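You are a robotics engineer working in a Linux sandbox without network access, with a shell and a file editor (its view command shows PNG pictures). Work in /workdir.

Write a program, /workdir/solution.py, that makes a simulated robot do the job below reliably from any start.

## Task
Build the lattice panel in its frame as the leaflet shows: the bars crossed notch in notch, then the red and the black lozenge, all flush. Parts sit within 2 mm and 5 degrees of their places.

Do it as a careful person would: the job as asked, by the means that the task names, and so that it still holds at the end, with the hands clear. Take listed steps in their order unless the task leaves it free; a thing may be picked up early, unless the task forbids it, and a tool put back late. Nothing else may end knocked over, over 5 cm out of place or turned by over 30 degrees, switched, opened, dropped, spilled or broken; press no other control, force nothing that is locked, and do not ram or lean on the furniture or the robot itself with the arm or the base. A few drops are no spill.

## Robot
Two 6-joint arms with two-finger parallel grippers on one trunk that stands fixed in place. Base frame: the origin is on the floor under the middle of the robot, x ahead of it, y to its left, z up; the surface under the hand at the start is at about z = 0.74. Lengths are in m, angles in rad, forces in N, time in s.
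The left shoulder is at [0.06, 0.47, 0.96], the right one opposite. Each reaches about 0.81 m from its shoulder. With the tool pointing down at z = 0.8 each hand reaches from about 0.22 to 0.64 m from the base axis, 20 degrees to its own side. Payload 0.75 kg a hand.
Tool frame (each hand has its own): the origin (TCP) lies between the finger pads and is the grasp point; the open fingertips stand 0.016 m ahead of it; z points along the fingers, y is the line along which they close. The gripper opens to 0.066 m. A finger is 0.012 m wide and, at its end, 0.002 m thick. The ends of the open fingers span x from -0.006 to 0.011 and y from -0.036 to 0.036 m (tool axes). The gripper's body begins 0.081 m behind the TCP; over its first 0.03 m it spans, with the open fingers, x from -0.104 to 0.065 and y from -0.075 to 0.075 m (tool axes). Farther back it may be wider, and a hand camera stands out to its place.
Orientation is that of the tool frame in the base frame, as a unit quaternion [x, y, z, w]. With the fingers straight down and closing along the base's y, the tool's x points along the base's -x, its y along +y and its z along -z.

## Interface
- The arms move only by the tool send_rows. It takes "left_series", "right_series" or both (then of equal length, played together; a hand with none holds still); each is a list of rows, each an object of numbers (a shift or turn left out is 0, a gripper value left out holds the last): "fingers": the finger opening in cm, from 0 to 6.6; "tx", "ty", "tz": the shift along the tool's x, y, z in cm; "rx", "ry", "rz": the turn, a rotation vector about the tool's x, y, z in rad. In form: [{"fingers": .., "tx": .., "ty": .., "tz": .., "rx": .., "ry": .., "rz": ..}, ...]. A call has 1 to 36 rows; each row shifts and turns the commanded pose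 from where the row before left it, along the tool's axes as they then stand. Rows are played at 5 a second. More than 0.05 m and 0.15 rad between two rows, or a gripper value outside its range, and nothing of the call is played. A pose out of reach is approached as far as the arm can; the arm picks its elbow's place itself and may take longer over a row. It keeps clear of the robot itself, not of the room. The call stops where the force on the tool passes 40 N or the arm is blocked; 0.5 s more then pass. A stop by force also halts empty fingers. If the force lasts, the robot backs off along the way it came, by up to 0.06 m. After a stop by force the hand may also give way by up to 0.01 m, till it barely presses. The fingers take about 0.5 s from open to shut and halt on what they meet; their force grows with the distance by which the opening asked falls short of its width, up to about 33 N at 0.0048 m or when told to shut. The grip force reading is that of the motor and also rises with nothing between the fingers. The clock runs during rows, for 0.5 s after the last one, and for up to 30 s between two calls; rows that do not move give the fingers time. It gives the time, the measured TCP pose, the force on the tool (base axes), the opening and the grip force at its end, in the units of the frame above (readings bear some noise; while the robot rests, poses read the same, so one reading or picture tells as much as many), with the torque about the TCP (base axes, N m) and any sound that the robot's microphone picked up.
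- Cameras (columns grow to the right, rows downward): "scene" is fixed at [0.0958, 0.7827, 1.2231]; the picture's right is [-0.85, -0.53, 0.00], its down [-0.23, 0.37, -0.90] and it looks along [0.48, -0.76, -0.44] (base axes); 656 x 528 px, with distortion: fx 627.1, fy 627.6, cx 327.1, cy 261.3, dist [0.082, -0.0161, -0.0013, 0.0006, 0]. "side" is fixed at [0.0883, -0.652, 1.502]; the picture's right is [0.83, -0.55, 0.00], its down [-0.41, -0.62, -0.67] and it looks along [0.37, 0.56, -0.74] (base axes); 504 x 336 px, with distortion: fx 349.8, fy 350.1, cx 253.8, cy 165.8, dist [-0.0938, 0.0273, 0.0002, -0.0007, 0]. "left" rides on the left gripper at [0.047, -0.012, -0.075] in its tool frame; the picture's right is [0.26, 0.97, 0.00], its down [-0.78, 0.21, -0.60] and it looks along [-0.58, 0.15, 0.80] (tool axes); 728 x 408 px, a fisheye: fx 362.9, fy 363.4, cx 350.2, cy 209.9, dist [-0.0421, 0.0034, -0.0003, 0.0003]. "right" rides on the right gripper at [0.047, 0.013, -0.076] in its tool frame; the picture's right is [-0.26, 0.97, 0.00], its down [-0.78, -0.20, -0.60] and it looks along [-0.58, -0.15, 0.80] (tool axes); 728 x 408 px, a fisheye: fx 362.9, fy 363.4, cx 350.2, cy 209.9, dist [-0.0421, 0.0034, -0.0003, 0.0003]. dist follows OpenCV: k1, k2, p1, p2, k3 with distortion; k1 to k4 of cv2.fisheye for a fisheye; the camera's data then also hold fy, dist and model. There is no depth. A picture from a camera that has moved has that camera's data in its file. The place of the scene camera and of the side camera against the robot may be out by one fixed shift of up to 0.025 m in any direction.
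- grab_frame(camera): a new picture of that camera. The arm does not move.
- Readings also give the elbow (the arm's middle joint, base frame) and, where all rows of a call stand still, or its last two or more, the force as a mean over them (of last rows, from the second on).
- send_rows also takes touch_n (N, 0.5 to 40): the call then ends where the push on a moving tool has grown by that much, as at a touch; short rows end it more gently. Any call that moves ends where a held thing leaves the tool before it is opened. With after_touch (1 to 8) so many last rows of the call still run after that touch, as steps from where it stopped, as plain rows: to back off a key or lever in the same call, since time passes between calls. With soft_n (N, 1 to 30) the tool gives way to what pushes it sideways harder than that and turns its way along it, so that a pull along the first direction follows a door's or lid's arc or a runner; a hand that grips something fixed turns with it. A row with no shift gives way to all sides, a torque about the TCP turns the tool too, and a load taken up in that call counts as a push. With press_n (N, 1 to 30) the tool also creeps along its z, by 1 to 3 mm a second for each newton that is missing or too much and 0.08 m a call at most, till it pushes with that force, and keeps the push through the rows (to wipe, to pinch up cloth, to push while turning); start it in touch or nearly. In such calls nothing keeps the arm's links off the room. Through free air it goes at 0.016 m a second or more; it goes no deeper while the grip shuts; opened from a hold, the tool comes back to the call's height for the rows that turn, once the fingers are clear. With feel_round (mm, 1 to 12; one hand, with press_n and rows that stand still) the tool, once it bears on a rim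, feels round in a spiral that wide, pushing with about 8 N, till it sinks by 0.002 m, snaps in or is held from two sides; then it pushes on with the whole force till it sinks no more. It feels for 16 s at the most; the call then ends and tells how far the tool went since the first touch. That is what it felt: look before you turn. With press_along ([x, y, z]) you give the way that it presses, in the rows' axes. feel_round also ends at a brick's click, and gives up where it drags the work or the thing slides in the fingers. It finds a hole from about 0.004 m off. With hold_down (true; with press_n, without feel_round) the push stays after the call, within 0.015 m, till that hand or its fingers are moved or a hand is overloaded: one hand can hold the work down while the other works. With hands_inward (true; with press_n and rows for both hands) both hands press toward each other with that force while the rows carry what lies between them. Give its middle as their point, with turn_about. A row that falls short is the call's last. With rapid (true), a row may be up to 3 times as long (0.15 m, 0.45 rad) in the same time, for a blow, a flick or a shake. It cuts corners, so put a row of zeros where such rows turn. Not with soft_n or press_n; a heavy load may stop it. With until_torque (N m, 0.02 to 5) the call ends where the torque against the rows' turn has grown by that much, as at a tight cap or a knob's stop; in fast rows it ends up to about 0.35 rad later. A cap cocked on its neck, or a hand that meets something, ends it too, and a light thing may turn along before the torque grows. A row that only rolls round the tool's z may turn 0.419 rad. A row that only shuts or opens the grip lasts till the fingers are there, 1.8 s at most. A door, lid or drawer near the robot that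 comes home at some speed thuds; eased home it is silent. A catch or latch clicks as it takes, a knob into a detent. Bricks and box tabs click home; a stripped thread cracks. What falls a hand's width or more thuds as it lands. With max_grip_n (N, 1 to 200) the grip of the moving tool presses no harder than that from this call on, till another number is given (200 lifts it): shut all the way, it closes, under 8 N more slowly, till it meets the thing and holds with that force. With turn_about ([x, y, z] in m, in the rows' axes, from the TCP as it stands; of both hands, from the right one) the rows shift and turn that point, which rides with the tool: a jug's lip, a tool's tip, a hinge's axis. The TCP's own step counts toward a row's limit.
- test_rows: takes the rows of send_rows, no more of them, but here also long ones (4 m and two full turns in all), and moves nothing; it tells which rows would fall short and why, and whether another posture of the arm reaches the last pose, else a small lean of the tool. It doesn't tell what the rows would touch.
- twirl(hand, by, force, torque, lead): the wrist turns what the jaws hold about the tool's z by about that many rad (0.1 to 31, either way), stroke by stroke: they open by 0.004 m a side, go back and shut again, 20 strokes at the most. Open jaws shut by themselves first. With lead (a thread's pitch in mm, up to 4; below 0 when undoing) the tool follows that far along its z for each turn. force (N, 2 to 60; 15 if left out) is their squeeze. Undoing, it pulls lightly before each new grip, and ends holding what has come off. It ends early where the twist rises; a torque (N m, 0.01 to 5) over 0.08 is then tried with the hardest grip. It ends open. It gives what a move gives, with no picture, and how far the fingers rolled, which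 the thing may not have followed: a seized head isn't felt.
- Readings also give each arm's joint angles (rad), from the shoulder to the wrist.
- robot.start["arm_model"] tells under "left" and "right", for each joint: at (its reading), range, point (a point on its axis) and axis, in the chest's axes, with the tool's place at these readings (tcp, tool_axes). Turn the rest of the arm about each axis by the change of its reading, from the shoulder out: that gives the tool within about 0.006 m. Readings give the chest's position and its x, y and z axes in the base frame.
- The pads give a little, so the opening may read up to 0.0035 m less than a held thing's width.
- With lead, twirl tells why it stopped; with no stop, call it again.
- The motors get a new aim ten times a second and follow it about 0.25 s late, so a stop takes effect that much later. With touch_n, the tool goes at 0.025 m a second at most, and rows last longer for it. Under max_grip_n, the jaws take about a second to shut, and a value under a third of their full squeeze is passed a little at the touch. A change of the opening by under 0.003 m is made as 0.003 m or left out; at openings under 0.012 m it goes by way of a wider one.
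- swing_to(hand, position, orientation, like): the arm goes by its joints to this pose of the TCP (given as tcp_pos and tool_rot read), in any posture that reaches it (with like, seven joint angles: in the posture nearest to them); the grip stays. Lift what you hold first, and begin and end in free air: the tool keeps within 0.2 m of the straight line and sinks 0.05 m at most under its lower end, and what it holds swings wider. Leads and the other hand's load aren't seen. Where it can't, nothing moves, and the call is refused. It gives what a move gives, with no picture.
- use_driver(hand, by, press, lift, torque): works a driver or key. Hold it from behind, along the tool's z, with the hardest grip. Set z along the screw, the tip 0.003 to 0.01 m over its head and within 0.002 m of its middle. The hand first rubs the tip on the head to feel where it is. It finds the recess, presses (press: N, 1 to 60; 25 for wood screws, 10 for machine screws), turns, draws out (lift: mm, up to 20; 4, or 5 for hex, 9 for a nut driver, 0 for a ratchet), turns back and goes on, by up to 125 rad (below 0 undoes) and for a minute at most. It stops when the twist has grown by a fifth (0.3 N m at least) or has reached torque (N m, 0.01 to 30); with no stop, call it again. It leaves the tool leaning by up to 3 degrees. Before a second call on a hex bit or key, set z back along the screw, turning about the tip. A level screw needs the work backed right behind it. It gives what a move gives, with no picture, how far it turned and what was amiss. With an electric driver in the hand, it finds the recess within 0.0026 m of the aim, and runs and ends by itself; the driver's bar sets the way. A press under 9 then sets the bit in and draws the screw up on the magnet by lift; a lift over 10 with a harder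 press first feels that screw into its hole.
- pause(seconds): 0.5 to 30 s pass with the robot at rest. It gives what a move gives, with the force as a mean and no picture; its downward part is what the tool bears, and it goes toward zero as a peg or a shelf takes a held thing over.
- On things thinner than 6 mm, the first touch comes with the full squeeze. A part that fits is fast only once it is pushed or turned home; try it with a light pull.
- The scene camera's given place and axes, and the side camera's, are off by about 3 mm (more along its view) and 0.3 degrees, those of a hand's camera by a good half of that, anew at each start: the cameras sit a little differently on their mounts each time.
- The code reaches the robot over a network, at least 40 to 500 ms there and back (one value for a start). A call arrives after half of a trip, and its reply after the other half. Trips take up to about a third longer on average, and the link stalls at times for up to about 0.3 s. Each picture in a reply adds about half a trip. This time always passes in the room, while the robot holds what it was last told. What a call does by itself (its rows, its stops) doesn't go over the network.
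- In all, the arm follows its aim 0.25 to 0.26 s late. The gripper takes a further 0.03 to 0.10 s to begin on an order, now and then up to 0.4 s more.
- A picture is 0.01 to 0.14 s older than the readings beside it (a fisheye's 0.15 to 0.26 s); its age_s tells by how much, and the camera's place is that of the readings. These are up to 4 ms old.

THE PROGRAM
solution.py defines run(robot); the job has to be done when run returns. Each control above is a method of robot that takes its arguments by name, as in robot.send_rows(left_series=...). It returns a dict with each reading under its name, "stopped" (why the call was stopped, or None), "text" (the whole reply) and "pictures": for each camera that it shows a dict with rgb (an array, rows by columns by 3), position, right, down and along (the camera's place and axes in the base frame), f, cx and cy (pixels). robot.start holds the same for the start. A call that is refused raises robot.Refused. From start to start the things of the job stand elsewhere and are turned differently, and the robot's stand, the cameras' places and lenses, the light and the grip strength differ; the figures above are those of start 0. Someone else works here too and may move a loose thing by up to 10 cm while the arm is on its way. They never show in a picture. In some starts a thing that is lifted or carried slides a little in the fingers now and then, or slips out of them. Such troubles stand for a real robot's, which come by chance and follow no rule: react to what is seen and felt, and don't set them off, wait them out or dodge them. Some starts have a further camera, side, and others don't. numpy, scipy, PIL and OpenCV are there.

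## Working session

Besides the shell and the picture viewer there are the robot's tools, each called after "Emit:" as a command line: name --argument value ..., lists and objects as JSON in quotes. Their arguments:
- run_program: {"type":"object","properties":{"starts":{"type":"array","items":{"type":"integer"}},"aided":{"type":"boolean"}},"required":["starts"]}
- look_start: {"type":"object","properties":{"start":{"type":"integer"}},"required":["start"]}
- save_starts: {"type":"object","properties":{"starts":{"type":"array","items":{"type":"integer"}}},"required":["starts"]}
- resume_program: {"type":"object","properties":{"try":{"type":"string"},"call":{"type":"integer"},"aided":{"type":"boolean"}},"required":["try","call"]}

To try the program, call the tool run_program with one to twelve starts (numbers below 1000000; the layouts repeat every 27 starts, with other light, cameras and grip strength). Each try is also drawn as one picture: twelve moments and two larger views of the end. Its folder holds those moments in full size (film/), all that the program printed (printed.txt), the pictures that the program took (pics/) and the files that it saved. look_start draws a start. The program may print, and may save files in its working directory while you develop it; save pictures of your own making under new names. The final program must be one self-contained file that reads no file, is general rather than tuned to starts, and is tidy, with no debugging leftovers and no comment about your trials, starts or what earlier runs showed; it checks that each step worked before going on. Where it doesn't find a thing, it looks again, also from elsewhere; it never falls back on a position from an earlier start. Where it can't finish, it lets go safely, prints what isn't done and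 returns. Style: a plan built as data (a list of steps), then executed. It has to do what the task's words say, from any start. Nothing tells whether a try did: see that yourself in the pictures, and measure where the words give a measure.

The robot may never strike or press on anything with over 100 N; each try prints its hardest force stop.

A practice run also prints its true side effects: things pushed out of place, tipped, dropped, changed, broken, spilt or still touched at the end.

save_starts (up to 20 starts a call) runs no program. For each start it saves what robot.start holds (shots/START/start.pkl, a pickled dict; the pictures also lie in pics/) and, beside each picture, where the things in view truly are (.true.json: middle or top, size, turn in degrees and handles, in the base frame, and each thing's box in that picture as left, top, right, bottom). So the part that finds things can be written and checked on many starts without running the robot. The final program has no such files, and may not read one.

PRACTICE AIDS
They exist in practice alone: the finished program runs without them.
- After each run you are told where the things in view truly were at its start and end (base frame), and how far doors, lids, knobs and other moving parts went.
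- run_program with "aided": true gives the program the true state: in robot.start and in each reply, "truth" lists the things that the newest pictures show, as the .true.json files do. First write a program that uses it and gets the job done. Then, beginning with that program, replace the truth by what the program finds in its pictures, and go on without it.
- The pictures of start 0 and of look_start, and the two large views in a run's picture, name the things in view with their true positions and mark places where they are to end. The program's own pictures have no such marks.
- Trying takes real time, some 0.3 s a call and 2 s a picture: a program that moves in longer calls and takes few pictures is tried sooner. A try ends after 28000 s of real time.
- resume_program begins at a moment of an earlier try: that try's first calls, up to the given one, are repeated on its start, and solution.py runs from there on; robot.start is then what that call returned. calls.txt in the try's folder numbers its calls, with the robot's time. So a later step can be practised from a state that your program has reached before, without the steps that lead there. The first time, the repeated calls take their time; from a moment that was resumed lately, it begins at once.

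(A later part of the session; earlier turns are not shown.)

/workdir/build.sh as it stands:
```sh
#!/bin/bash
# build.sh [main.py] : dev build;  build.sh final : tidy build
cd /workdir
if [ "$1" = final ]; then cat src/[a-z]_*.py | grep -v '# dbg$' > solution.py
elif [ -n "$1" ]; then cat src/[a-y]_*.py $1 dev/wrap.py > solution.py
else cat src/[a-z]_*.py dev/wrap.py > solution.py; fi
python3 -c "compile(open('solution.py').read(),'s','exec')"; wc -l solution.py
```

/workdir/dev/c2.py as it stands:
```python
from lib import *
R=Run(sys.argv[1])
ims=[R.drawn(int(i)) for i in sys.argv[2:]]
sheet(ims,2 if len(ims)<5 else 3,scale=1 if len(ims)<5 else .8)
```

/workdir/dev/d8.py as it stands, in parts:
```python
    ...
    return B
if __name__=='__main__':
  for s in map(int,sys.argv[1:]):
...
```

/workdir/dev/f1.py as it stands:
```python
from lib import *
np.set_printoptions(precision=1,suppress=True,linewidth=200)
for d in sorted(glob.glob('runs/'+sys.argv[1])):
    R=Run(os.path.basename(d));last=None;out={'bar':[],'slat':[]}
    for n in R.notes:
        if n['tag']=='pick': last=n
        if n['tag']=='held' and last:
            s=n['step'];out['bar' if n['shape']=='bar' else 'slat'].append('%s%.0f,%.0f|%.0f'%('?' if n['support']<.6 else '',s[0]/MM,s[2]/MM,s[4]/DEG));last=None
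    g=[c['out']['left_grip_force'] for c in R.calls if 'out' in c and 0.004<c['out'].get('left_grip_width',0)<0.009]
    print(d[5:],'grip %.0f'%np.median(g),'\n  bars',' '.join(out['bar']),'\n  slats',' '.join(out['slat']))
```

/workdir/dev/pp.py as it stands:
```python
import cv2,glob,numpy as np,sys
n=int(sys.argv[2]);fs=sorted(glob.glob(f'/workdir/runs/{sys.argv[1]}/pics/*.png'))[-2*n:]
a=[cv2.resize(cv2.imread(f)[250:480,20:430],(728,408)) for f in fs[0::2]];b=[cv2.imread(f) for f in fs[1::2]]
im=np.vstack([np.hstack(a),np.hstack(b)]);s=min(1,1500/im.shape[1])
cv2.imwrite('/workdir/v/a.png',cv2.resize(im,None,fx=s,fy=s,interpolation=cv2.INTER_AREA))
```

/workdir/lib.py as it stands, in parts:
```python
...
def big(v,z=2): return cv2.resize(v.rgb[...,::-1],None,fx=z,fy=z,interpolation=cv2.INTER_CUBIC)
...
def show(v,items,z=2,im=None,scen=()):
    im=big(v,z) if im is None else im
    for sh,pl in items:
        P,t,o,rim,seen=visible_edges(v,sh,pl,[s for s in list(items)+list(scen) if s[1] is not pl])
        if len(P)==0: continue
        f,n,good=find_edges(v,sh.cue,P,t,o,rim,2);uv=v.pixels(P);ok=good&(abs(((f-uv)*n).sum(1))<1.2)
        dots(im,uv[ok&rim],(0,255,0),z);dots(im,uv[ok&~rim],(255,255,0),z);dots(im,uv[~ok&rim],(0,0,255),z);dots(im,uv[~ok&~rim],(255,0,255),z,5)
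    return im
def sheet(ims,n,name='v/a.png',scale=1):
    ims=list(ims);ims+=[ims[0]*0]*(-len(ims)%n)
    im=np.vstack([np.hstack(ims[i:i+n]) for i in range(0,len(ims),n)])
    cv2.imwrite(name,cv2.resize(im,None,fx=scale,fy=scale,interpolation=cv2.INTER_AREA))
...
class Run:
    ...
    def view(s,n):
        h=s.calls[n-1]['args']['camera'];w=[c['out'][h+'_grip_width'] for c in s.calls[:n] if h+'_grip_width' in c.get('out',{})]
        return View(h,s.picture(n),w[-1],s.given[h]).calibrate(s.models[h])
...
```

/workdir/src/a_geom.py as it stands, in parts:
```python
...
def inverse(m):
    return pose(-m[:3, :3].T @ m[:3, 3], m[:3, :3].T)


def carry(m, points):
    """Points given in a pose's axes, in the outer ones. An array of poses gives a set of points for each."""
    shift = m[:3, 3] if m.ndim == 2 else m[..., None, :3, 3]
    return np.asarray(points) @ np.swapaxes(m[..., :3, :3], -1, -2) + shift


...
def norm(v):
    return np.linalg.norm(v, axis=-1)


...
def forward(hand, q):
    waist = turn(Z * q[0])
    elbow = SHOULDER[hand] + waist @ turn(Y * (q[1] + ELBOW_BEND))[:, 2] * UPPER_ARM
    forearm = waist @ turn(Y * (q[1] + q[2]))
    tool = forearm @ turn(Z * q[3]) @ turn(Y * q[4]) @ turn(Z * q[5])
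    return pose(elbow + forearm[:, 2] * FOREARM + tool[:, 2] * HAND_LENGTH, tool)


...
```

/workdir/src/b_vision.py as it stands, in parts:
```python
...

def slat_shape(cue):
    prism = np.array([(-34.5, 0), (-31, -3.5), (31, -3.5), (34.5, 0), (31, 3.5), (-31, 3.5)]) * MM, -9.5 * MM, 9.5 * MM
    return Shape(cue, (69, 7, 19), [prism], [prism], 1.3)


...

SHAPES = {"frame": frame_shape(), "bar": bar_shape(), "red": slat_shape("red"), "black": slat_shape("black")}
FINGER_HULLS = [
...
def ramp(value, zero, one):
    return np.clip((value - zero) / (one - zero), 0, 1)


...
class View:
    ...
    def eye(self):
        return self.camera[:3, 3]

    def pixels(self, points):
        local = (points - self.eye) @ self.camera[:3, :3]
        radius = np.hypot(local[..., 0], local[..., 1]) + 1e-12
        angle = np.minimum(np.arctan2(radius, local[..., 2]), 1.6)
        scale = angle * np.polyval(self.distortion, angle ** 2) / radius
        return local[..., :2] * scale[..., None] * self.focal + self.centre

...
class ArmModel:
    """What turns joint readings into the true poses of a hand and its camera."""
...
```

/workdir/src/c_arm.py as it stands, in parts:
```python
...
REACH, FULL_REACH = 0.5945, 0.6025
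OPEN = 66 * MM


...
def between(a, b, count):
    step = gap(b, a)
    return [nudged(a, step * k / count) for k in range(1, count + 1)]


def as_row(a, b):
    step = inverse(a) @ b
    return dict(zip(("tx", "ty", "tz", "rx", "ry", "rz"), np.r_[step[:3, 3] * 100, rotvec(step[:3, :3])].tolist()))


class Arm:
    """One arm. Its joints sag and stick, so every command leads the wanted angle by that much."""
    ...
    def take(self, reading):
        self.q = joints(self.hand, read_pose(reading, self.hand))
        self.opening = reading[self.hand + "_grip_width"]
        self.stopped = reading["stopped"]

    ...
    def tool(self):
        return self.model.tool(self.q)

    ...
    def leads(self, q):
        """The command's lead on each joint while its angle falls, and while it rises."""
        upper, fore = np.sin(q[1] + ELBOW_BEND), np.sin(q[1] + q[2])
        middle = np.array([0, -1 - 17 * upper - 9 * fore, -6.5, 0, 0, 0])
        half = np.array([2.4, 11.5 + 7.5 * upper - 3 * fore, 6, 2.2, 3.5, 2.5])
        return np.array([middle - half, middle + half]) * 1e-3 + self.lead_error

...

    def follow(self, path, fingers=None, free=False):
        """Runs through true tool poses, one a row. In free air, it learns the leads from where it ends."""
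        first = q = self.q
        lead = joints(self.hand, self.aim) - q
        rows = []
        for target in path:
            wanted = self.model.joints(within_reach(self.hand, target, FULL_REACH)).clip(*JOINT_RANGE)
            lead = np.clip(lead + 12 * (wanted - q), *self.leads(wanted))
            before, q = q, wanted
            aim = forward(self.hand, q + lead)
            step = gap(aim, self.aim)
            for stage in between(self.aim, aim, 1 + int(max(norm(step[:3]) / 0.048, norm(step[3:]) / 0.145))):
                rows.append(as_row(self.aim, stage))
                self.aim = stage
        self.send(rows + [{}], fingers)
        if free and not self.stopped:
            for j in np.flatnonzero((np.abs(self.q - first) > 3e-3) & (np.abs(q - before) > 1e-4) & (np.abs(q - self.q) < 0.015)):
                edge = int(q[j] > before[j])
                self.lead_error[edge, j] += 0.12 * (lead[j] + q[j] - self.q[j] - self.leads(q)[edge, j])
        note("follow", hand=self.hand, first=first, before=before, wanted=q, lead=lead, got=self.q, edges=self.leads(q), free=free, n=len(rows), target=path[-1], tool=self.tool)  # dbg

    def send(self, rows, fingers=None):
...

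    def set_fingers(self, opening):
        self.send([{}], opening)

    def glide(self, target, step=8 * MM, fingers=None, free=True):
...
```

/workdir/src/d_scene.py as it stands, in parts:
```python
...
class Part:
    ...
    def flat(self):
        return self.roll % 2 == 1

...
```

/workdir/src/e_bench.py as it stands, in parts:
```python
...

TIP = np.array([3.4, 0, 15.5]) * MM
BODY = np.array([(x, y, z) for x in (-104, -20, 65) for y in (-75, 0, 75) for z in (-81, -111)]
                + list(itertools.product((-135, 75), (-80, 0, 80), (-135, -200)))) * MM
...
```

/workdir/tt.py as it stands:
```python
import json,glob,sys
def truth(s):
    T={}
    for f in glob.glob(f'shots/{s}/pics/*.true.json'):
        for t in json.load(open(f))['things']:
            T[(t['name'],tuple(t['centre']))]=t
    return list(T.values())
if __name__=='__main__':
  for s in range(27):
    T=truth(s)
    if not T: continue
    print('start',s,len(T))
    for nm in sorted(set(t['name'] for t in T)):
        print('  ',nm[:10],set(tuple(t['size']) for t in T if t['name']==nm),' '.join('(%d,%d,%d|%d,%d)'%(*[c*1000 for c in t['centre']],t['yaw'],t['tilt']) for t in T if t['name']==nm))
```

Emit:
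resume_program --try "013_start6" --call 65 --aided true

```text
start 6: the program ran to its end; ended at 138 s after 12 calls; force stops 0; side effects: lattice bar3 is still touched; picture: runs/017_start6/film.png
truly, at the start (base frame, m): 
truly, at the end (base frame, m): lattice frame middle [0.459, 0.016, 0.752], turned -179.0 degrees; notched lattice bar middle [0.453, 0.398, 0.756], turned 19.0 degrees; notched lattice bar middle [0.464, 0.366, 0.756], turned 19.0 degrees; notched lattice bar middle [0.475, 0.334, 0.756], turned 19.0 degrees; notched lattice bar middle [0.483, 0.293, 0.827], turned 17.0 degrees; notched lattice bar middle [0.496, 0.27, 0.756], turned 19.0 degrees; notched lattice bar middle [0.517, 0.017, 0.754], turned -89.0 degrees; red lacquered slat middle [0.36, -0.152, 0.749], turned 24.0 degrees; red lacquered slat middle [0.524, -0.513, 0.749], turned -132.0 degrees; red lacquered slat middle [0.57, -0.159, 0.749], turned 6.0 degrees; red lacquered slat middle [0.468, -0.446, 0.749], turned -164.0 degrees; black lacquered slat middle [0.408, -0.215, 0.755], turned 0.0 degrees; black lacquered slat middle [0.369, -0.517, 0.749], turned 62.0 degrees; black lacquered slat middle [0.595, -0.468, 0.749], turned 62.0 degrees; black lacquered slat middle [0.329, -0.377, 0.749], turned -134.0 degrees; black lacquered slat middle [0.63, -0.262, 0.749], turned -125.0 degrees
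None 126.8 [0.4753, 0.298, 0.763] 0.0228 0.1
None 128.0 [0.4752, 0.2979, 0.7625] 0.0069 25.9
None 129.5 [0.4792, 0.2959, 0.7789] 0.0069 26.2
None 131.8 [0.477, 0.289, 0.818] 0.0069 26.0
None 133.8 [0.4725, 0.2906, 0.8303] 0.0069 25.5
```

```bash
cd /workdir && python3 dev/pp.py 017_start6 3; sed -i 's/go(\[dict(tz=.4,tx=-.9),dict(tz=.55,tx=-.9),{}\])/go([dict(tz=.5,tx=-1.55),dict(tz=.6,tx=-1.55),{}])/' solution.py
```

```text
(no output)
```

View /workdir/v/a.png

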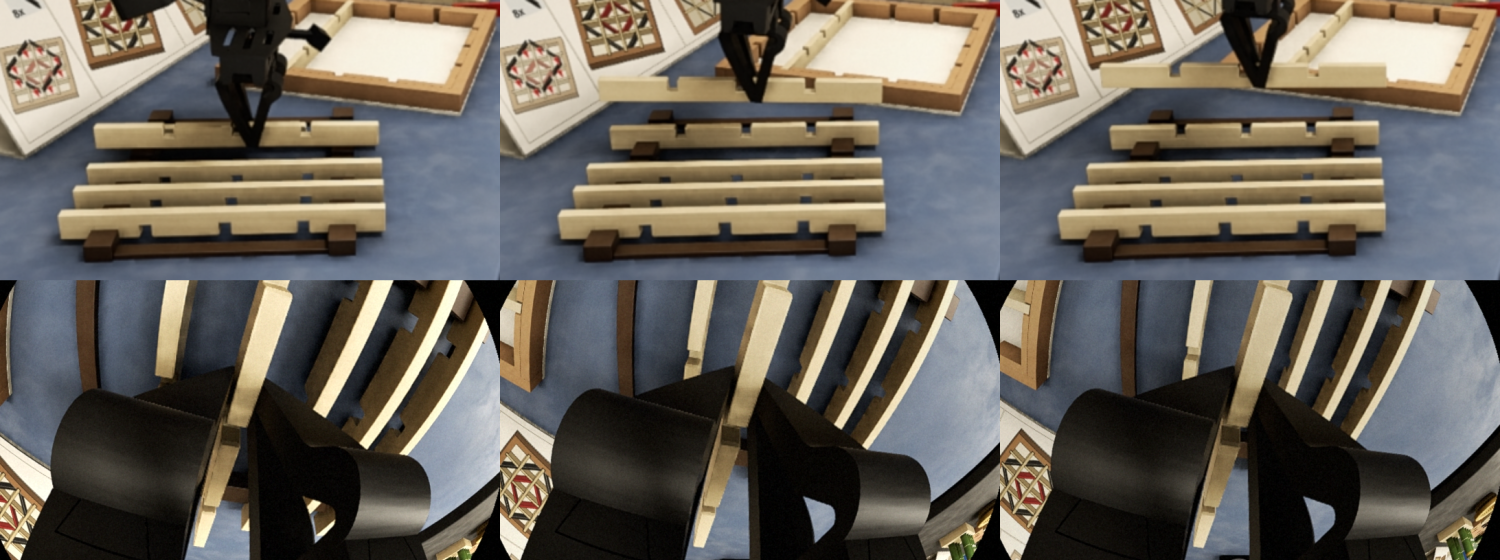

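```bash
cd /workdir
cat > dev/f2.py <<'E'
from lib import *
def jac(hand,q):
    T=forward(hand,q);return np.array([gap(forward(hand,q+1e-5*e),T)/1e-5 for e in np.eye(6)]).T
for s in (11,13,16,18):
  R=Run(f'013_start{s}')
  for hand in HANDS:
    D=[];Tq=[];Q=[]
    for n in R.notes:
        if n['tag']=='follow' and n['hand']==hand:
            o=R.calls[n['call']-1]['out']
            if o['stopped']: continue
            q=n['got'];tau=jac(hand,q).T@np.r_[o[hand+'_wrist_force'],o[hand+'_torque']]
            D.append(n['wanted']+n['lead']-q);Tq.append(tau);Q.append(q)
    D,Tq,Q=map(np.array,(D,Tq,Q));out=[]
    for j in range(6):
        A=np.c_[D[:,j],np.ones(len(D)),np.sin(Q[:,1]+.196),np.sin(Q[:,1]+Q[:,2])]
        c=np.linalg.lstsq(A,Tq[:,j],rcond=None)[0];out.append('%.0f(%.2f/%.2f)'%(c[0],np.std(A@c-Tq[:,j]),np.std(Tq[:,j])))
    print(s,hand,len(D),*out)
E
./r dev/f2.py; ./r dev/l1.py 013_start13 166 171 -f | grep follow;  ./r dev/l1.py 013_start16 254 275 -f | cut -c1-150; grep -n "force on the tool" runs/013_start16/calls.txt
```

```text
11 left 156 -26(0.32/0.33) -84(1.65/2.20) -65(0.85/0.96) -1(0.12/0.12) -74(0.81/0.97) -1(0.03/0.03)
11 right 142 -22(0.32/0.32) -68(1.42/1.81) -76(0.91/1.03) -3(0.10/0.10) -64(0.78/0.88) -0(0.03/0.03)
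13 left 329 -16(0.32/0.33) -115(2.08/2.95) -55(1.21/1.37) -13(0.14/0.15) -54(0.98/1.14) -1(0.03/0.03)
13 right 205 -26(0.34/0.36) -78(1.58/2.05) -50(1.01/1.12) -18(0.16/0.17) -55(0.84/0.96) -1(0.03/0.03)
16 left 160 -19(0.33/0.33) -75(1.62/2.13) -53(1.03/1.21) -2(0.13/0.13) -48(0.92/1.01) -0(0.03/0.03)
16 right 171 -28(0.29/0.30) -60(1.44/1.80) -43(0.91/1.03) -2(0.10/0.10) -38(0.85/0.92) -0(0.03/0.03)
18 left 179 -40(0.31/0.36) -85(1.67/2.27) -52(1.06/1.14) -6(0.13/0.13) -69(0.90/1.07) 0(0.03/0.03)
18 right 143 -24(0.31/0.32) -56(1.46/1.76) -29(1.09/1.13) -7(0.11/0.12) -55(0.93/1.04) -0(0.03/0.03)
166 298s follow left n=4 miss [-0.5 -1.   0.2 -0.1  0.  -0.1] w=7.1 F=[-1.8  2.3  0.9](391 0 793|-174)
167 300s follow left n=4 miss [-0.6  0.8 -0.1  0.3  0.1 -0.1] w=7.1 F=[-1.8  2.2  4.6](391 1 782|-174)
168 302s follow left n=5 miss [ 0.6 -0.5 16.4 -0.1 -0.2 -0. ] w=7.2 F=[-8.1 10.4 25.7](392 0 780|-174)
169 305s follow left n=12 miss [ 1.6 -0.7  7.2 -0.4 -0.3  0. ] w=7.1 F=[-3.5  3.4  7.7](393 0 780|-174)
170 308s follow left n=12 miss [ 1.7 -0.6  8.7 -0.5 -0.7  0.1] w=7.1 F=[ 3.2 -4.   4.5](393 0 780|-174)
171 311s follow left n=12 miss [ 2.9 -2.4 10.5 -0.3 -0.5  0.3] w=7.1 F=[-5.3 10.4 11.1](394 -1 780|-174)
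254 428s follow right n=4 miss [-1.1 -0.2  1.5  0.2 -0.1 -0.2] w=32.2 F=[-9.5 -2.9 21.3](321 -442 758|-114)
254 428s reach [-0.6  0.9  1.5  0.  -0.2 -0.2]
256 430s follow right n=3 miss [ 3.8 -1.4  3.2 -0.4 -1.1  0.1] w=19.0 F=[ 0.6  0.8 -3.2](326 -444 775|-114)
257 434s follow right n=17 miss [-0.9 -1.8 -1.2 -0.6 -0.3 -0.1] w=19.0 F=[-2.  -3.1  1.2](339 -12 869|169)
258 0s held sup 0.89 tries 1 [ 0.4  0.1 -0.4  0.   1.3  0.2]
259 438s follow left n=13 miss [-2.   2.2 -1.8  0.3  0.1 -0.1] w=30.0 F=[-2.   2.6  0.6](375 48 901|173)
260 0s offered sup 0.92 seen 0.00 [-0.6 -1.6  2.4  0.3  0.3  0.6]
261 439s follow left n=5 miss [-1.5  1.6 -2.3  0.2  0.1  0.2] w=30.0 F=[-3.3  2.8  1.3](379 19 877|174)
262 441s follow left n=5 miss [-2.3  1.7 -1.4  0.3  0.1  0.1] w=30.0 F=[-3.1  2.7  2.1](376 10 868|174)
262 441s reach [-2.2  2.2  0.2  0.3  0.   0.1]
264 443s follow right n=1 miss [ 0.8  0.2  0.8 -0.1 -0.4  0.1] w=19.0 F=[-1.  -0.7  1.4](340 -11 869|169)
266 446s follow right n=7 miss [-0.7  1.4  1.1  0.1 -0.7  0.1] w=34.9 F=[ 2.7  2.9 -1.8](325 -43 904|169)
267 0s held sup 0.85 tries 1 [-0.4  0.3  0.5 -0.6 -1.3  0.2]
267 0s set_down left(314 120 749|75)
268 451s follow right n=14 miss [-0.7 -1.7  0.3 -0.3 -0.3 -0.2] w=34.9 F=[ 0.8 -1.1 -1.7](249 -421 1060|179)
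269 455s follow left n=19 miss [-0.2  0.8 -0.6 -0.1 -0.  -0. ] w=6.0 F=[ 1.9 -0.4  1. ](319 138 802|-105)
270 0s held sup 0.47 tries 30 [ 0.3  0.2  0.6 -0.5  0.   0.1]
271 457s follow left n=4 miss [-0.2  1.  -0.6  0.1  0.   0.1] w=6.0 F=[-0.1 -0.2  1.2](318 138 767|-104)
272 459s follow left n=3 miss [ 0.3  0.4  3.8 -0.  -0.1  0.2] w=6.0 F=[-4.3  5.4 11.7](319 137 762|-104)
273 460s follow left n=1 miss [ 1.3 -1.7 -0.1 -0.1 -0.1 -0.1] w=6.0 F=[-2.6  3.2  1.7](320 136 762|-104)
274 461s left [-0.9 -2.  -0.3 -0.2  0.1  0.1]
275 462s follow left n=4 miss [ 0.4 -2.8  2.5 -0.2 -0.4 -0.1] w=21.0 F=[ 0.1  0.2 -2.5](321 133 781|-105)
275 462s trouble == no such part is in sight and within reach
```

```bash
cd /workdir && cat > dev/f2.py <<'E'
from lib import *
def jac(hand,q):
    T=forward(hand,q);return np.array([gap(forward(hand,q+1e-5*e),T)/1e-5 for e in np.eye(6)]).T
rows=[]
for s in (11,13,16,18):
  R=Run(f'013_start{s}')
  for hand in HANDS:
    for n in R.notes:
        if n['tag']=='follow' and n['hand']==hand:
            o=R.calls[n['call']-1]['out'];F=np.array(o[hand+'_wrist_force']);T=np.array(o[hand+'_torque'])
            if o['stopped'] or norm(F)<9: continue
            q=n['got'];tau=jac(hand,q).T@np.r_[F,T];d=n['wanted']+n['lead']-q
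            rows.append((s,d,tau,F,T,gap(n['tool'],n['target']),d-n['edges'].mean(0)))
for r in rows[::9]: print(r[0],'d',r[6]*1e3,'tau',r[2],'F',r[3],'T',r[4],'miss',r[5][:3]/MM)
D=np.array([r[6] for r in rows]);T=np.array([r[2] for r in rows])
import matplotlib;matplotlib.use('Agg');import matplotlib.pyplot as plt
f,a=plt.subplots(2,3,figsize=(14,7))
for j in range(6): a.flat[j].scatter(D[:,j]*1e3,-T[:,j],c=[r[0] for r in rows],s=8);a.flat[j].grid()
plt.tight_layout();plt.savefig('v/a.png')
E
./r dev/f2.py
```

```text
11 d [ -2.76  22.78   9.22   0.83 -11.09   4.29] tau [ 0.18 -4.49 -1.63 -0.04  0.66 -0.03] F [-2.4  2.3  8.8] T [0.13 0.03 0.02] miss [ 0.5  -0.72  5.11]
11 d [-1.49 26.51 -0.61 -4.13 -4.93  1.14] tau [-0.2  -3.    0.23 -0.08  1.73  0.02] F [-5.8  5.7  8.2] T [-0.01  0.05 -0.02] miss [0.46 0.07 4.98]
11 d [-1.45 30.89  3.55 -1.65 -8.17 -5.11] tau [-0.17 -6.2  -0.36  0.1   0.67  0.13] F [-10.3   7.8  14.6] T [ 0.15  0.07 -0.11] miss [ 4.   -2.76 10.92]
11 d [  2.52 -13.61   7.33  -0.59   4.53   3.49] tau [ 0.21 -0.6  -2.06  0.05 -1.97 -0.03] F [6.2 7.3 3. ] T [ 0.02 -0.06  0.03] miss [0.  0.7 0.3]
11 d [ 2.39 22.35  4.75  4.52 -4.17 -5.8 ] tau [-0.05 -3.74 -1.19  0.04  0.53  0.06] F [-1.3 -1.4  9.5] T [-0.12  0.1  -0.06] miss [1.31 0.17 3.07]
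11 d [ 2.7  23.72  1.62  2.59 -6.82 -3.02] tau [-0.1  -2.75 -0.22 -0.06  0.95 -0.03] F [-4.3 -4.6  6.5] T [-0.07  0.02  0.02] miss [0.66 0.28 4.44]
13 d [  3.39  38.65   9.16  -4.17 -29.83   2.99] tau [ 0.17 -9.3  -1.33  0.34  3.37  0.07] F [-8.7 11.4 22.3] T [0.46 0.31 0.  ] miss [ 0.54 -0.63 14.68]
13 d [  4.87  48.2    8.2   -6.68 -20.56   6.4 ] tau [ -0.24 -12.22  -4.39   0.66   1.67  -0.04] F [-5.3  6.5 24.4] T [0.34 0.22 0.14] miss [ 1.45 -1.88 18.4 ]
13 d [ -2.61  23.04  12.93  -3.67 -15.7    7.73] tau [ 0.96 -4.36 -0.01  0.41  2.29 -0.02] F [-5.3 10.4 11.1] T [-0.01 -0.02  0.02] miss [ 2.89 -2.44 10.45]
13 d [  3.22  41.38  14.2   -2.05 -32.37   2.48] tau [ -0.1  -10.42  -2.51   0.25   2.79   0.04] F [-7.6 10.6 22.7] T [0.28 0.39 0.03] miss [ 0.9  -1.22 16.99]
13 d [-1.45 14.94  2.48  1.48 -5.2  -1.05] tau [-0.26 -3.86 -0.61 -0.    0.47  0.01] F [-5.2 -1.6  9.3] T [ 0.01 -0.06 -0.02] miss [ 0.2  -0.01  0.1 ]
13 d [-1.99 15.3   2.32 -2.22 -0.34  4.  ] tau [-0.29 -4.76 -2.03 -0.01  0.04 -0.01] F [-1.3 -0.9 10.3] T [-0.11  0.35  0.03] miss [ 0.09  0.06 -0.01]
13 d [ -2.83  39.8    6.4   -3.56 -28.26   0.39] tau [ 0.11 -9.88 -1.25  0.07  3.23  0.01] F [-8.6 11.3 24.4] T [0.24 0.38 0.03] miss [ 1.37 -0.19 13.86]
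13 d [ -3.98  37.29   2.61  -0.83 -25.38  -2.3 ] tau [ 0.33 -8.1   0.43  0.19  3.73  0.03] F [-12.7  13.8  21.7] T [ 0.05  0.11 -0.02] miss [ 2.31 -0.99 14.05]
13 d [ -1.84 -11.93   0.81   6.47   8.58   2.39] tau [-0.02 -0.8  -2.04 -0.02 -1.84  0.04] F [6.  6.7 3.3] T [ 0.02 -0.05 -0.04] miss [-1.26  1.6  -1.07]
13 d [  4.45  44.87  -8.58  -4.86 -19.08   5.45] tau [-0.2  -8.17 -1.15 -0.07  3.01 -0.01] F [ -8.  -12.7  19.1] T [-0.29  0.16  0.01] miss [ 1.12  0.63 15.63]
13 d [ 2.59 25.    6.91 15.33 -4.56 13.3 ] tau [ 0.03 -5.21 -1.62 -1.12  1.37 -0.09] F [-1.8 -2.2 11.7] T [-0.09 -0.06  0.09] miss [ 5.14  1.57 11.08]
13 d [ 1.19 15.92  4.77  2.2  -4.49  0.51] tau [-0.09 -2.66  0.34  0.04  1.28  0.02] F [-3.4 -5.5  7.5] T [ 0.05  0.04 -0.02] miss [0.  0.2 0.1]
16 d [-0.79 14.17  8.08 -1.43 -7.76  5.32] tau [ 0.02 -3.93 -0.84 -0.08  1.02 -0.04] F [-3.8  4.5  8.6] T [-0.06 -0.01  0.04] miss [-0.11 -0.1   0.09]
16 d [ -3.81 -24.85  21.57   3.81 -11.68  -7.94] tau [ 0.28 -0.14 -1.84  0.06 -1.7  -0.02] F [ 7.5 -6.5 -2.3] T [0.03 0.09 0.01] miss [ 1.88 -0.42  0.02]
16 d [ 1.42 29.01  4.28 -0.43 -7.32 -0.76] tau [ 0.02 -5.26 -1.08  0.06  1.44  0.02] F [-5.8  4.9 11.7] T [ 0.15  0.14 -0.01] miss [ 0.53 -1.    6.84]
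16 d [ -3.07  23.4    1.76   1.31 -17.71  -1.71] tau [ 0.35 -2.57  0.83  0.06  1.79 -0.  ] F [-7.5 -8.2  7.8] T [-0.17  0.1  -0.01] miss [0.32 1.18 5.62]
16 d [  2.4  -16.6   16.65  -1.53  -5.9    4.14] tau [-0.39 -0.71 -2.03 -0.05 -1.72  0.02] F [ 7.7  5.4 -1.2] T [-0.03  0.1  -0.01] miss [2.29 1.76 2.91]
16 d [ -4.14  30.13  14.98  -2.98 -12.89   1.79] tau [ 1.11 -6.37 -1.64  0.37  1.4   0.02] F [-6.3 -5.6 13.5] T [-0.12  0.16 -0.01] miss [ 1.87  3.99 11.42]
18 d [  1.93  19.21 -12.79   0.68   1.6    2.98] tau [ 0.12  0.51  1.59 -0.03  1.59  0.04] F [-5.4  7.1  1.4] T [-0.08 -0.08 -0.06] miss [-1.44  1.08 -0.76]
18 d [  1.85  35.91  -5.17  -0.78 -23.42  -2.  ] tau [-0.25 -5.91  1.45 -0.04  4.13 -0.02] F [-15.2  12.9  17.8] T [0.16 0.1  0.02] miss [ 0.13 -0.1  11.11]
18 d [ -2.87  17.54  -3.29  10.19  -1.16 -18.59] tau [ 0.03 -3.56 -0.48 -0.02  0.4   0.02] F [-6.2  4.9  7.6] T [ 0.   -0.05  0.  ] miss [ 0.02 -0.2   0.22]
18 d [ 10.87 -16.29  10.49   4.84  -4.4    2.68] tau [-0.29  0.19 -2.14 -0.19 -1.73 -0.05] F [ 5.9  7.3 -3.5] T [-0.16  0.04  0.05] miss [ 4.51 -2.16  0.04]
18 d [ -3.21  18.6   15.81   2.4  -16.16   0.01] tau [ 0.49 -2.57  0.29  0.35  2.03 -0.01] F [-6.3 -7.3  7.6] T [0.   0.17 0.03] miss [0.18 0.32 4.73]
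18 d [  4.64  32.32   8.65   0.74 -17.28   1.63] tau [-0.35 -5.41 -0.39 -0.11  2.02  0.04] F [ -7.9 -12.8  12.9] T [ 0.    0.07 -0.03] miss [ 3.75  2.83 14.52]Traceback (most recent call last):
  File "/workdir/dev/f2.py", line 16, in <module>
    import matplotlib;matplotlib.use('Agg');import matplotlib.pyplot as plt
    ^^^^^^^^^^^^^^^^^
ModuleNotFoundError: No module named 'matplotlib'
```

View /workdir/v/a.png

```text
The path /workdir/v/a.png does not exist. Please provide a valid path.
```

```bash
cd /workdir && cat > dev/f3.py <<'E'
from lib import *
for d in sorted(glob.glob('runs/'+sys.argv[1])):
    R=Run(os.path.basename(d));out=[]
    for n in R.notes:
        if n['tag']=='insert': out.append('| %s%d/%d:'%(n['hand'][0],n['slot'],np.arctan2(*(inverse(n['held'])[[0,2],2]*(1,-1)))/DEG))
        if n['tag']=='height':
            a=n['at']/MM
            out.append('%.0f'%a[2]+('(%.1f,%.1f)'%(a[0],a[1]) if out[-1][-1]==':' else ''))
        if n['tag']=='slot': out.append('[%.2f %.1f]'%(max(n['support']),n['ends'].max()/MM))
    print(d[5:],' '.join(out))
E
./r dev/f3.py '013_start1[168]'; ./r dev/f3.py '013_start13' | cut -c1100-; ./r dev/l1.py 013_start18 | grep -B4 -A3 'trouble' | cut -c1-150;  ./r dev/l1.py 013_start16 254 275 -f >/dev/null; ./r dev/l1.py 013_start18 | grep -i 'drag\|shift'; ./r dev/l1.py 013_start16 | grep -i 'drag\|shift'
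```

```text
013_start11 | l0/9: 24(-0.3,0.1) 15 -1 -1 [0.70 0.1] | l1/0: 23(-0.9,0.3) 13 -1 -2 [0.77 0.1] | l2/0: 24(-0.8,-0.2) 13 -1 -2 [0.85 0.1] | l3/15: 19(-1.6,1.9) 14 -1 -1 [0.81 0.1] | l4/0: 23(0.2,1.0) 13 -1 -5 [0.82 -0.5] | l5/0: 24(-0.0,0.0) 12 -1 -6 [0.89 0.3] | l6/24: 24(1.0,-0.0) 16 3 -3 [0.43 0.3] | l7/24: 23(-0.9,0.2) 11 -2 -6 [0.58 1.7] | r8/24: 25(-0.2,-0.4) 14 -3 -3 [0.79 -0.1] | r9/24: 23(-0.4,-0.9) 12 -2 -3 [0.65 -0.2] | l10/35: 22(-0.4,0.7) 13 -1 -5 [0.76 1.1] | l11/24: 23(0.8,0.5) 12 -1 -6 [0.89 -0.2] | r12/0: 25(-0.2,0.5) 14 -2 -3 [0.09 3.2] | r13/-4: 23(0.5,0.1) 16 -2 -4 [0.23 -0.4] | r14/35: 21(-0.6,1.8) 12 -2 -3 [0.55 -0.0] | r15/14: 26(1.2,-0.2) 14 -2 -4 [0.44 -0.2] | l16/30: 23(-0.3,-0.8) 10 -1 -6 [0.81 -1.2] | r17/22: 24(0.5,-0.9) 12 -2 -4 [0.81 0.4]
013_start16 | l0/24: 22(-1.5,-0.8) 14 -0 -1 [0.85 0.1] | l1/15: 25(0.4,1.2) 13 -0 -1 [0.79 -0.4] | l2/4: 26(0.5,1.2) 13 -1 -2 [0.80 0.1] | r3/5: 23(-1.1,0.1) 13 -1 -2 [0.77 -0.1] | l4/20: 25(1.3,-1.5) 16 8 2 -6 [0.81 -0.6] | l5/5: 25(-0.1,-0.5) 18 11 -0 -1 [0.75 0.3] | l6/14: 23(1.7,0.8) 12 -1 -4 [0.87 -0.6] | l7/19: 24(0.6,-1.0) 12 -1 -4 [0.89 0.2] | r8/19: 24(-0.3,-1.0) 12 -1 -3 [0.96 1.2] | r9/19: 23(0.9,-0.7) 12 -0 -2 [0.89 -0.1] | l10/24: 23(-0.5,-0.3) 11 -0 -4 [0.72 -0.4] | l11/5: 24(0.1,0.5) 11 1 -4 [0.96 2.0] | r12/0: 23(0.0,0.7) 11 -1 -4 [0.08 0.4] | r13/0: 23(1.6,0.9) 11 -1 -5 [0.02 0.2] | r14/34: 20(-1.3,-0.5) 13 0 -3 [0.77 1.2] | r15/9: 26(3.6,0.6) 14 -0 -5 [0.55 0.9] | r16/29: 26(0.6,0.3) 14 0 -3 [0.74 0.7] | r17/10: 22(-1.1,-0.1) 12 -1 -5 [0.57 9.0]
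013_start18 | l0/-24: 20(0.9,1.6) 12 -1 -1 [0.89 0.5] | l1/4: 23(-0.0,0.1) 13 -2 -2 [0.75 -0.2] | l2/0: 24(1.0,-0.6) 12 -2 -2 [0.70 -0.2] | l3/14: 22(-1.6,1.1) 16 -2 -3 [0.68 0.0] | l4/4: 23(0.7,0.3) 12 -3 -3 [0.67 0.2] | l5/0: 23(-1.7,0.2) 13 10 10 10 10 | l5/0: 23(-1.1,-0.3) 10 -4 -5 [0.83 0.3] | l6/14: 24(-0.5,-0.9) 13 -1 -2 [0.95 -1.0] | l7/10: 25(0.2,0.1) 11 -1 -2 [0.94 -0.8] | r8/24: 23(0.2,-0.0) 12 -1 -2 [0.66 -0.3] | r9/24: 20(-0.8,-0.3) 13 0 -2 [0.85 -0.1] | l10/34: 24(-0.2,1.1) 16 4 1 [0.46 0.7] | l11/4: 23(-0.2,0.7) 10 -2 -3 [0.85 -0.7] | r12/-4: 22(0.2,-1.4) 13 -0 -1 [0.49 -1.1] | r13/-10: 22(1.1,-0.0) 12 -1 -2 [0.09 0.1] | r14/34: 20(-1.1,-1.3) 13 -1 -1 [0.75 0.0] | r15/14: 25(0.7,-0.8) 13 -1 -2 [0.47 0.7] | l16/0: 24(1.2,-0.7) 13 -1 -1 [0.53 -0.9] | r17/20: 22(-1.4,-0.1) 19 16 -0 -1 [0.64 -1.4]
18 16 6 6 6 6 | r12/0: 22(1.2,-0.8) 16 8 8 8 8 | r12/0: 25(0.2,0.2) 13 1 -2 [0.09 -0.3] | r13/0: 24(0.1,0.8) 12 -0 -1 [0.04 -0.7]
382 0s slot sup [43. 47.  7.] seen 0.84 ends [0.2 0.7]
382 0s step == fit black slat 7
382 0s pick right black (302 -287 749|4) tip [-4.  -0.   0.5] lean 0 cost 2.8 open 22
384 0s loose sup 0.26 score 0.81 [ 0.3 -1.8 -0.1  0.1  0.  -0.4] (0, 0)
384 0s trouble == a black slat is not where it was
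415 0s frame sup 0.97 seen 0.60 [ 1.3  0.6 -0.5  0.   0.   0.5]
415 0s frame sup 0.98 seen 0.49 [ 0.   0.3  0.1  0.  -0.   0.1]
415 0s stock bla0(313 112 749|13) bla0(302 -288 749|3)
43 0s shift [-30. -20.   0.] 24.3 43.5
43 0s drag right [-30. -20.   0.] [-122.  -87.  -10.]
51 93s dragged [-4.9  0.9 -0. ] [ 0.4 -1.4  0.   0.  -0.1 -0.4]
453 0s drag left [15.8 20.7 -0. ] [ 87. 122. -10.]
462 873s dragged [ 8.  8. -0.] [-2.7 -7.1  0.  -0.6  0.1 -1. ]
43 0s shift [0. 0. 0.] 15.6 15.6
```

```bash
cd /workdir && cat > dev/f4.py <<'E'
from lib import *
def crop(R,n,k,z=3,w=70,h=70,gamma=.6):
    v=R.view(n);c=v.pixels(k['pose'][:3,3]).astype(int)
    v2=big(v,z);raw=(255*(v2/255.)**gamma).astype(np.uint8);im=show(v,[(SHAPES[k['shape']],k['pose'])],z,raw.copy())
    out=[]
    for i in (raw,im):
        i=cv2.copyMakeBorder(i,300,300,300,300,0);out.append(i[300+(c[1]-h)*z:300+(c[1]+h)*z,300+(c[0]-w//2)*z:300+(c[0]+w//2)*z])
    o=np.hstack(out);cv2.putText(o,'%s %d %.2f'%(R.dir[-2:],n,np.max(k['support'])),(3,15),0,.5,(0,255,255),1);return o
if __name__=='__main__':
  ims=[]
  for s,ns in ((13,(678,599,489,657)),(18,(384,))):
    R=Run(f'013_start{s}')
    for n in ns: ims+=[crop(R,n,k) for k in R.notes if k['call']==n and k.get('shape')=='black']
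  R=Run('013_start16');ims+=[crop(R,k['call'],k) for k in R.notes if k['tag']=='slot' and k['slot'] in(12,17)]
  R=Run('013_start11');ims+=[crop(R,k['call'],k) for k in R.notes if k['tag']=='slot' and k['slot'] in(12,)]
  sheet(ims,4)
E
./r dev/f4.py
```

```text
(no output)
```

View /workdir/v/a.png

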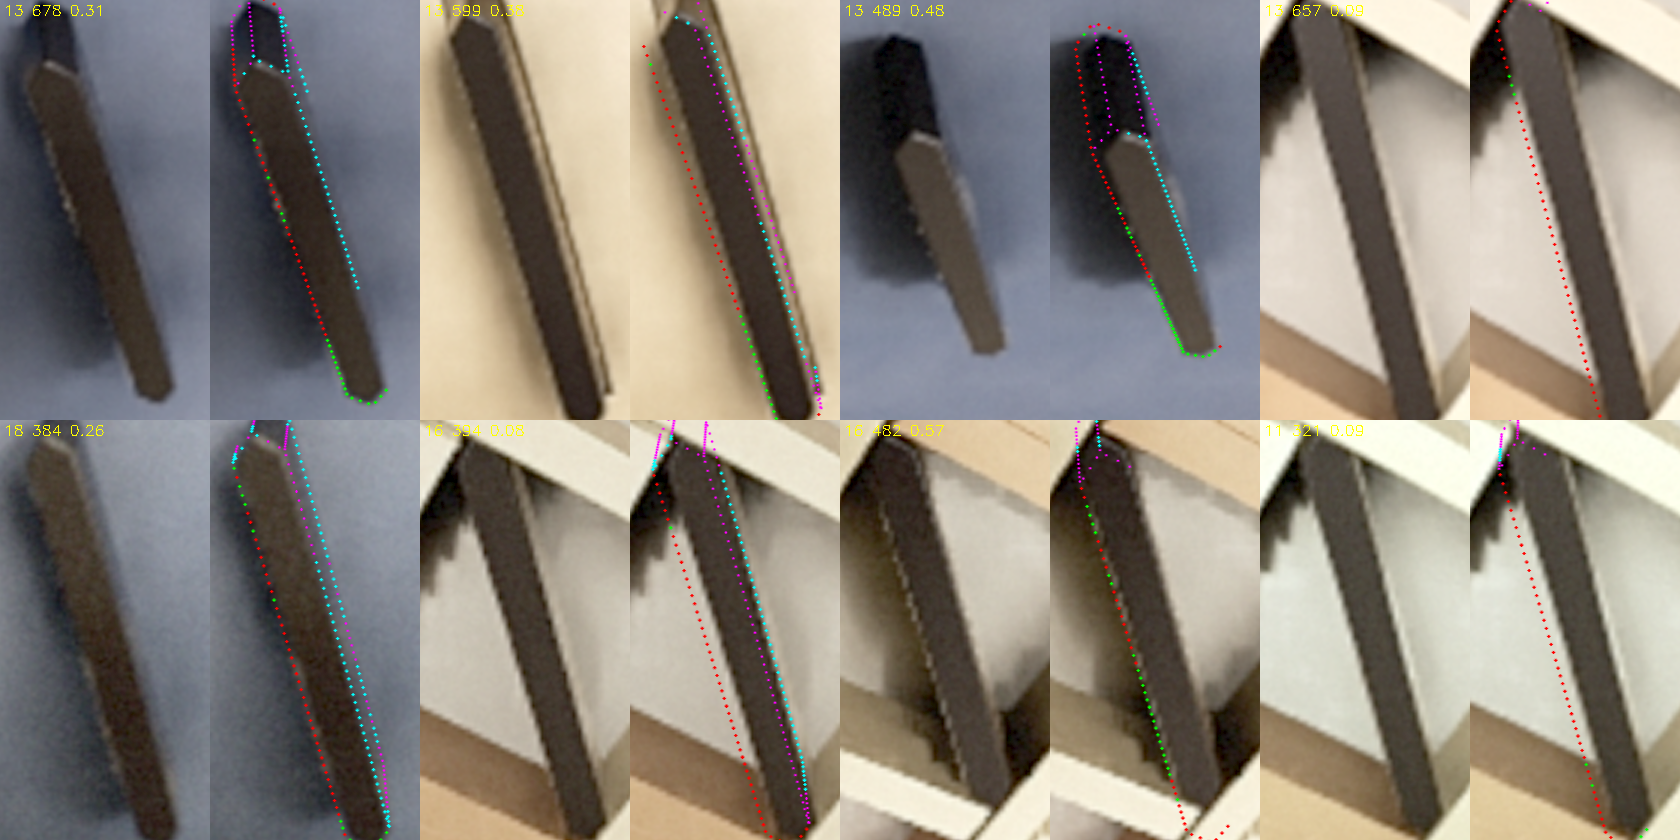

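```bash
cd /workdir && cat > dev/f5.py <<'E'
from dev.f4 import *
ims=[]
for s in (16,18):
    R=Run(f'013_start{s}')
    for tag,sh in (('loose','red'),('held','red'),('held','black'),('slot','red')):
        ks=[k for k in R.notes if k['tag']==tag and k['shape']==sh]
        ims.append(crop(R,ks[1]['call'],ks[1],3,70,70 if tag!='held' else 70))
sheet(ims,4)
E
./r dev/f5.py
```

```text
(no output)
```

View /workdir/v/a.png

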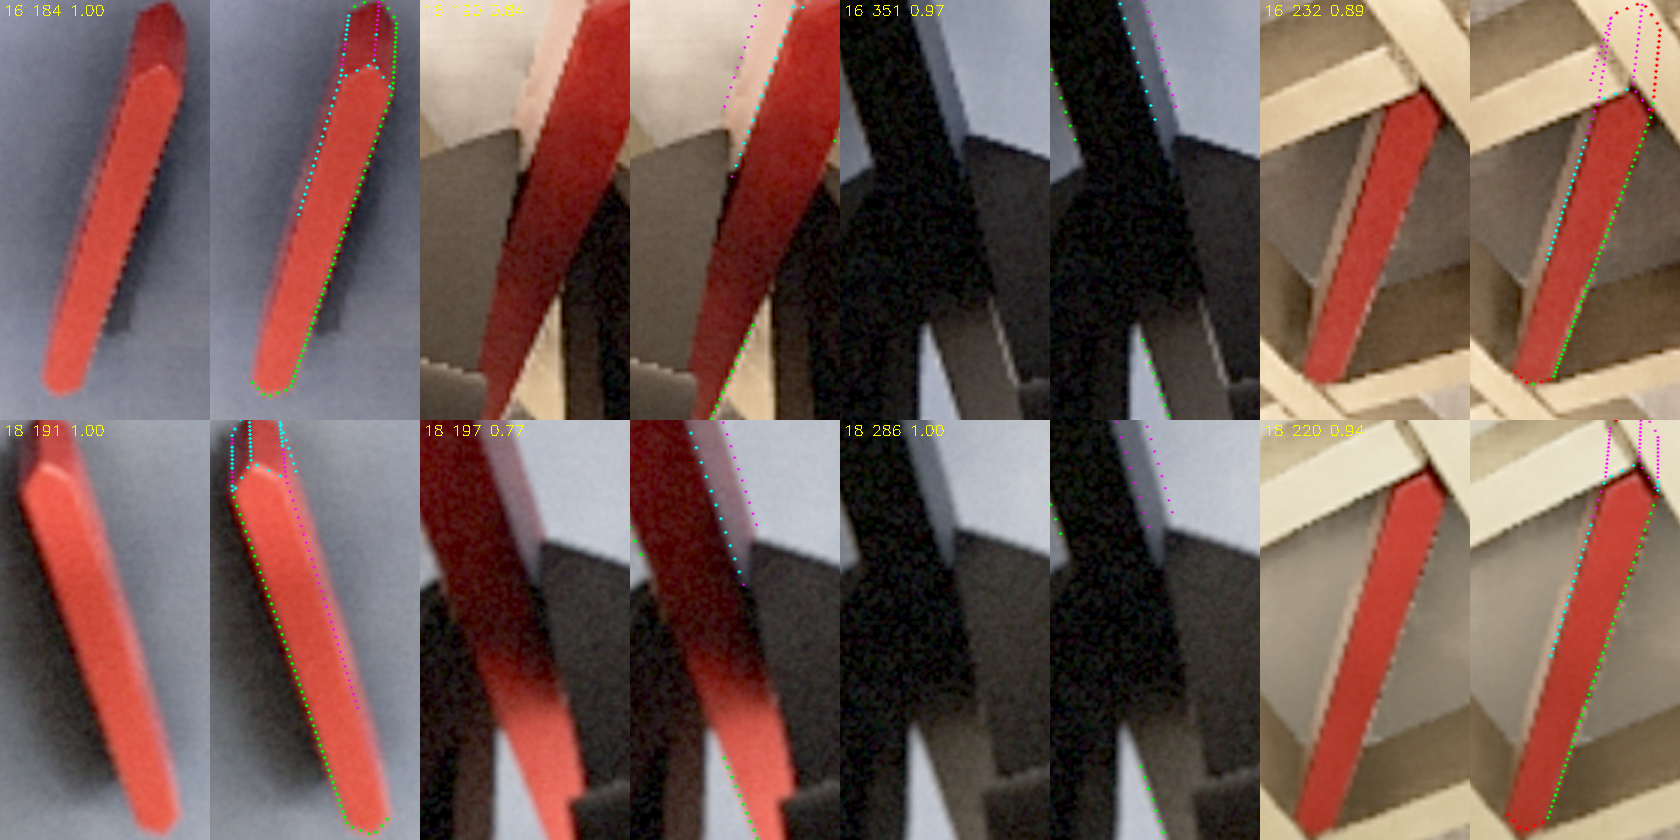

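```bash
cd /workdir && cp -r src v/src_013 && python3 - <<'E'
import re
def sub(f,a,b,c=1):
    s=open(f).read();assert s.count(a)>=1,(f,a);open(f,'w').write(s.replace(a,b) if c==0 else s.replace(a,b,c))
v='src/b_vision.py'
sub(v,'''def slat_shape(cue):
    prism = np.array([(-34.5, 0), (-31, -3.5), (31, -3.5), (34.5, 0), (31, 3.5), (-31, 3.5)]) * MM, -9.5 * MM, 9.5 * MM
''','''def slat_shape(cue, bevel):
    """The bevelled edges mirror the room, so a slat looks a little slimmer than it is."""
    tip, side, top = 34.5 - bevel, 3.5 - bevel, 9.5 - bevel
    prism = np.array([(-tip, 0), (-31, -side), (31, -side), (tip, 0), (31, side), (-31, side)]) * MM, -top * MM, top * MM
''')
sub(v,'"red": slat_shape("red"), "black": slat_shape("black")','"red": slat_shape("red", 0.1), "black": slat_shape("black", 0.4)')
c='src/c_arm.py'
sub(c,'''OPEN = 66 * MM
''','''STIFFNESS = np.array([43, 265, 227, 10.5, 37, 10.4])    # of the joints, in N m / rad
OPEN = 66 * MM
TIP = np.array([3.4, 0, 15.5]) * MM
''')
sub('src/e_bench.py','TIP = np.array([3.4, 0, 15.5]) * MM\n','')
sub(c,'''            aim = forward(self.hand, q + lead)
            step = gap(aim, self.aim)
            for stage in between(self.aim, aim, 1 + int(max(norm(step[:3]) / 0.048, norm(step[3:]) / 0.145))):
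                rows.append(as_row(self.aim, stage))
                self.aim = stage
''','''            rows += self.rows_to(q + lead)
''')
sub(c,'''    def follow(self, path''','''    def rows_to(self, q):
        """The rows that take the command on to these joint angles."""
        aim = forward(self.hand, q)
        step = gap(aim, self.aim)
        stages = [self.aim] + between(self.aim, aim, 1 + int(max(norm(step[:3]) / 0.048, norm(step[3:]) / 0.145)))
        self.aim = aim
        return [as_row(a, b) for a, b in zip(stages, stages[1:])]

    def follow(self, path''')
sub(c,'''    def set_fingers(self, opening):
        self.send([{}], opening)
''','''    def push(self, forces, fingers=None):
        """Pushes with the fingertips from where they are, with one force a row."""
        low, high = self.leads(self.q)
        tips = np.array([carry(forward(self.hand, self.q + step), TIP) for step in 1e-4 * np.eye(7, 6)])
        rows = []
        for force in forces:
            give = (tips[:6] - tips[6]) / 1e-4 @ force / STIFFNESS
            rows += self.rows_to(self.q + give + low + (high - low) * ramp(give, -2e-3, 2e-3))
        self.send(rows, fingers)

    def set_fingers(self, opening):
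        """Eases off any push and sets the opening."""
        self.push([np.zeros(3)] * 2)
        self.send([{}], opening)
''')
E
cat > dev/f6.py <<'E'
from lib import *
# jam test: builds a main that wiggles from a recorded state
R=Run(sys.argv[1]);n=int(sys.argv[2]);k=[k for k in R.notes if k['tag']=='follow' and k['call']==n][0];h=k['hand'];m=R.models[h]
L=lambda a:'np.array(%s)'%np.round(a,7).tolist()
open('dev/res.py','w').write(f'''
def run(robot):
    a=Arm.__new__(Arm);a.robot=robot;a.hand='{h}';a.take(robot.start);a.given_mount={L(R.given[h])};a.model=ArmModel('{h}',{L(m.mount)},{L(m.offsets)},{L(m.cast)});a.lead_error=np.zeros((2,6));a.held=None
    a.aim=forward('{h}',{L(k['wanted']+k['lead'])});t0=a.tool
    def say(t):
        o=CALLS[-1]['out'];g=gap(a.tool,t0);print(t,np.round(g[:3]/MM,1),np.round(g[3:]/DEG,1),o['{h}_wrist_force'])
    a.push([np.zeros(3)]*2);say('relax')
    a.push([-4*Z,-8*Z,-8*Z]);say('push')
    along=a.tool[:3,0]*(1,1,0)
    for amp in (2,3.5):
        a.push([-7*Z+amp*s*along for s in (1,1,-1,-1,1,1,-1,-1,0)]);say('wiggle')
    a.push([-8*Z]*3);say('push')
''')
E
./r dev/f6.py 013_start13 168 && ./build.sh dev/res.py
```

```text
1555 solution.py
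```

Emit:
resume_program --try "013_start13" --call 168 --aided true

```text
start 13: the program ran to its end; ended at 311 s after 5 calls; force stops 0; side effects: lattice bar2 is still touched; picture: runs/018_start13/film.png
truly, at the start (base frame, m): 
truly, at the end (base frame, m): lattice frame middle [0.415, 0.005, 0.752], turned 96.0 degrees; notched lattice bar middle [0.469, 0.409, 0.756], turned -13.0 degrees; notched lattice bar middle [0.421, -0.053, 0.754], turned -174.0 degrees; notched lattice bar middle [0.408, 0.004, 0.767], turned 6.0 degrees; notched lattice bar middle [0.416, 0.005, 0.754], turned -84.0 degrees; notched lattice bar middle [0.473, 0.011, 0.754], turned -84.0 degrees; notched lattice bar middle [0.358, -0.001, 0.754], turned -84.0 degrees; red lacquered slat middle [0.336, -0.188, 0.749], turned 69.0 degrees; red lacquered slat middle [0.408, -0.351, 0.755], turned 0.0 degrees; red lacquered slat middle [0.442, -0.508, 0.749], turned -49.0 degrees; red lacquered slat middle [0.512, -0.385, 0.755], turned 0.0 degrees; black lacquered slat middle [0.275, -0.231, 0.749], turned -95.0 degrees; black lacquered slat middle [0.309, -0.38, 0.749], turned 42.0 degrees; black lacquered slat middle [0.59, -0.502, 0.749], turned 41.0 degrees; black lacquered slat middle [0.408, -0.385, 0.755], turned 0.0 degrees; black lacquered slat middle [0.36, -0.443, 0.749], turned 146.0 degrees
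relax [ 0.9 -0.1  1.9] [ 0.1 -0.2 -0. ] [0.1, -1.1, -0.8]
push [ 0.7 -0.1  0. ] [-0.3  0.2  0.2] [-1.3, 3.0, 14.4]
wiggle [ 1.  -0.4 -0.3] [-0.1  0.8  0.3] [-2.8, 5.8, 16.3]
wiggle [ 1.5 -0.4 -1.7] [-0.   1.1  0.4] [-2.2, 6.0, 12.8]
push [ 1.5 -0.4 -1.7] [-0.   1.3  0.5] [-0.3, 2.1, 15.6]
real 21 cpu 1 calls 5
```

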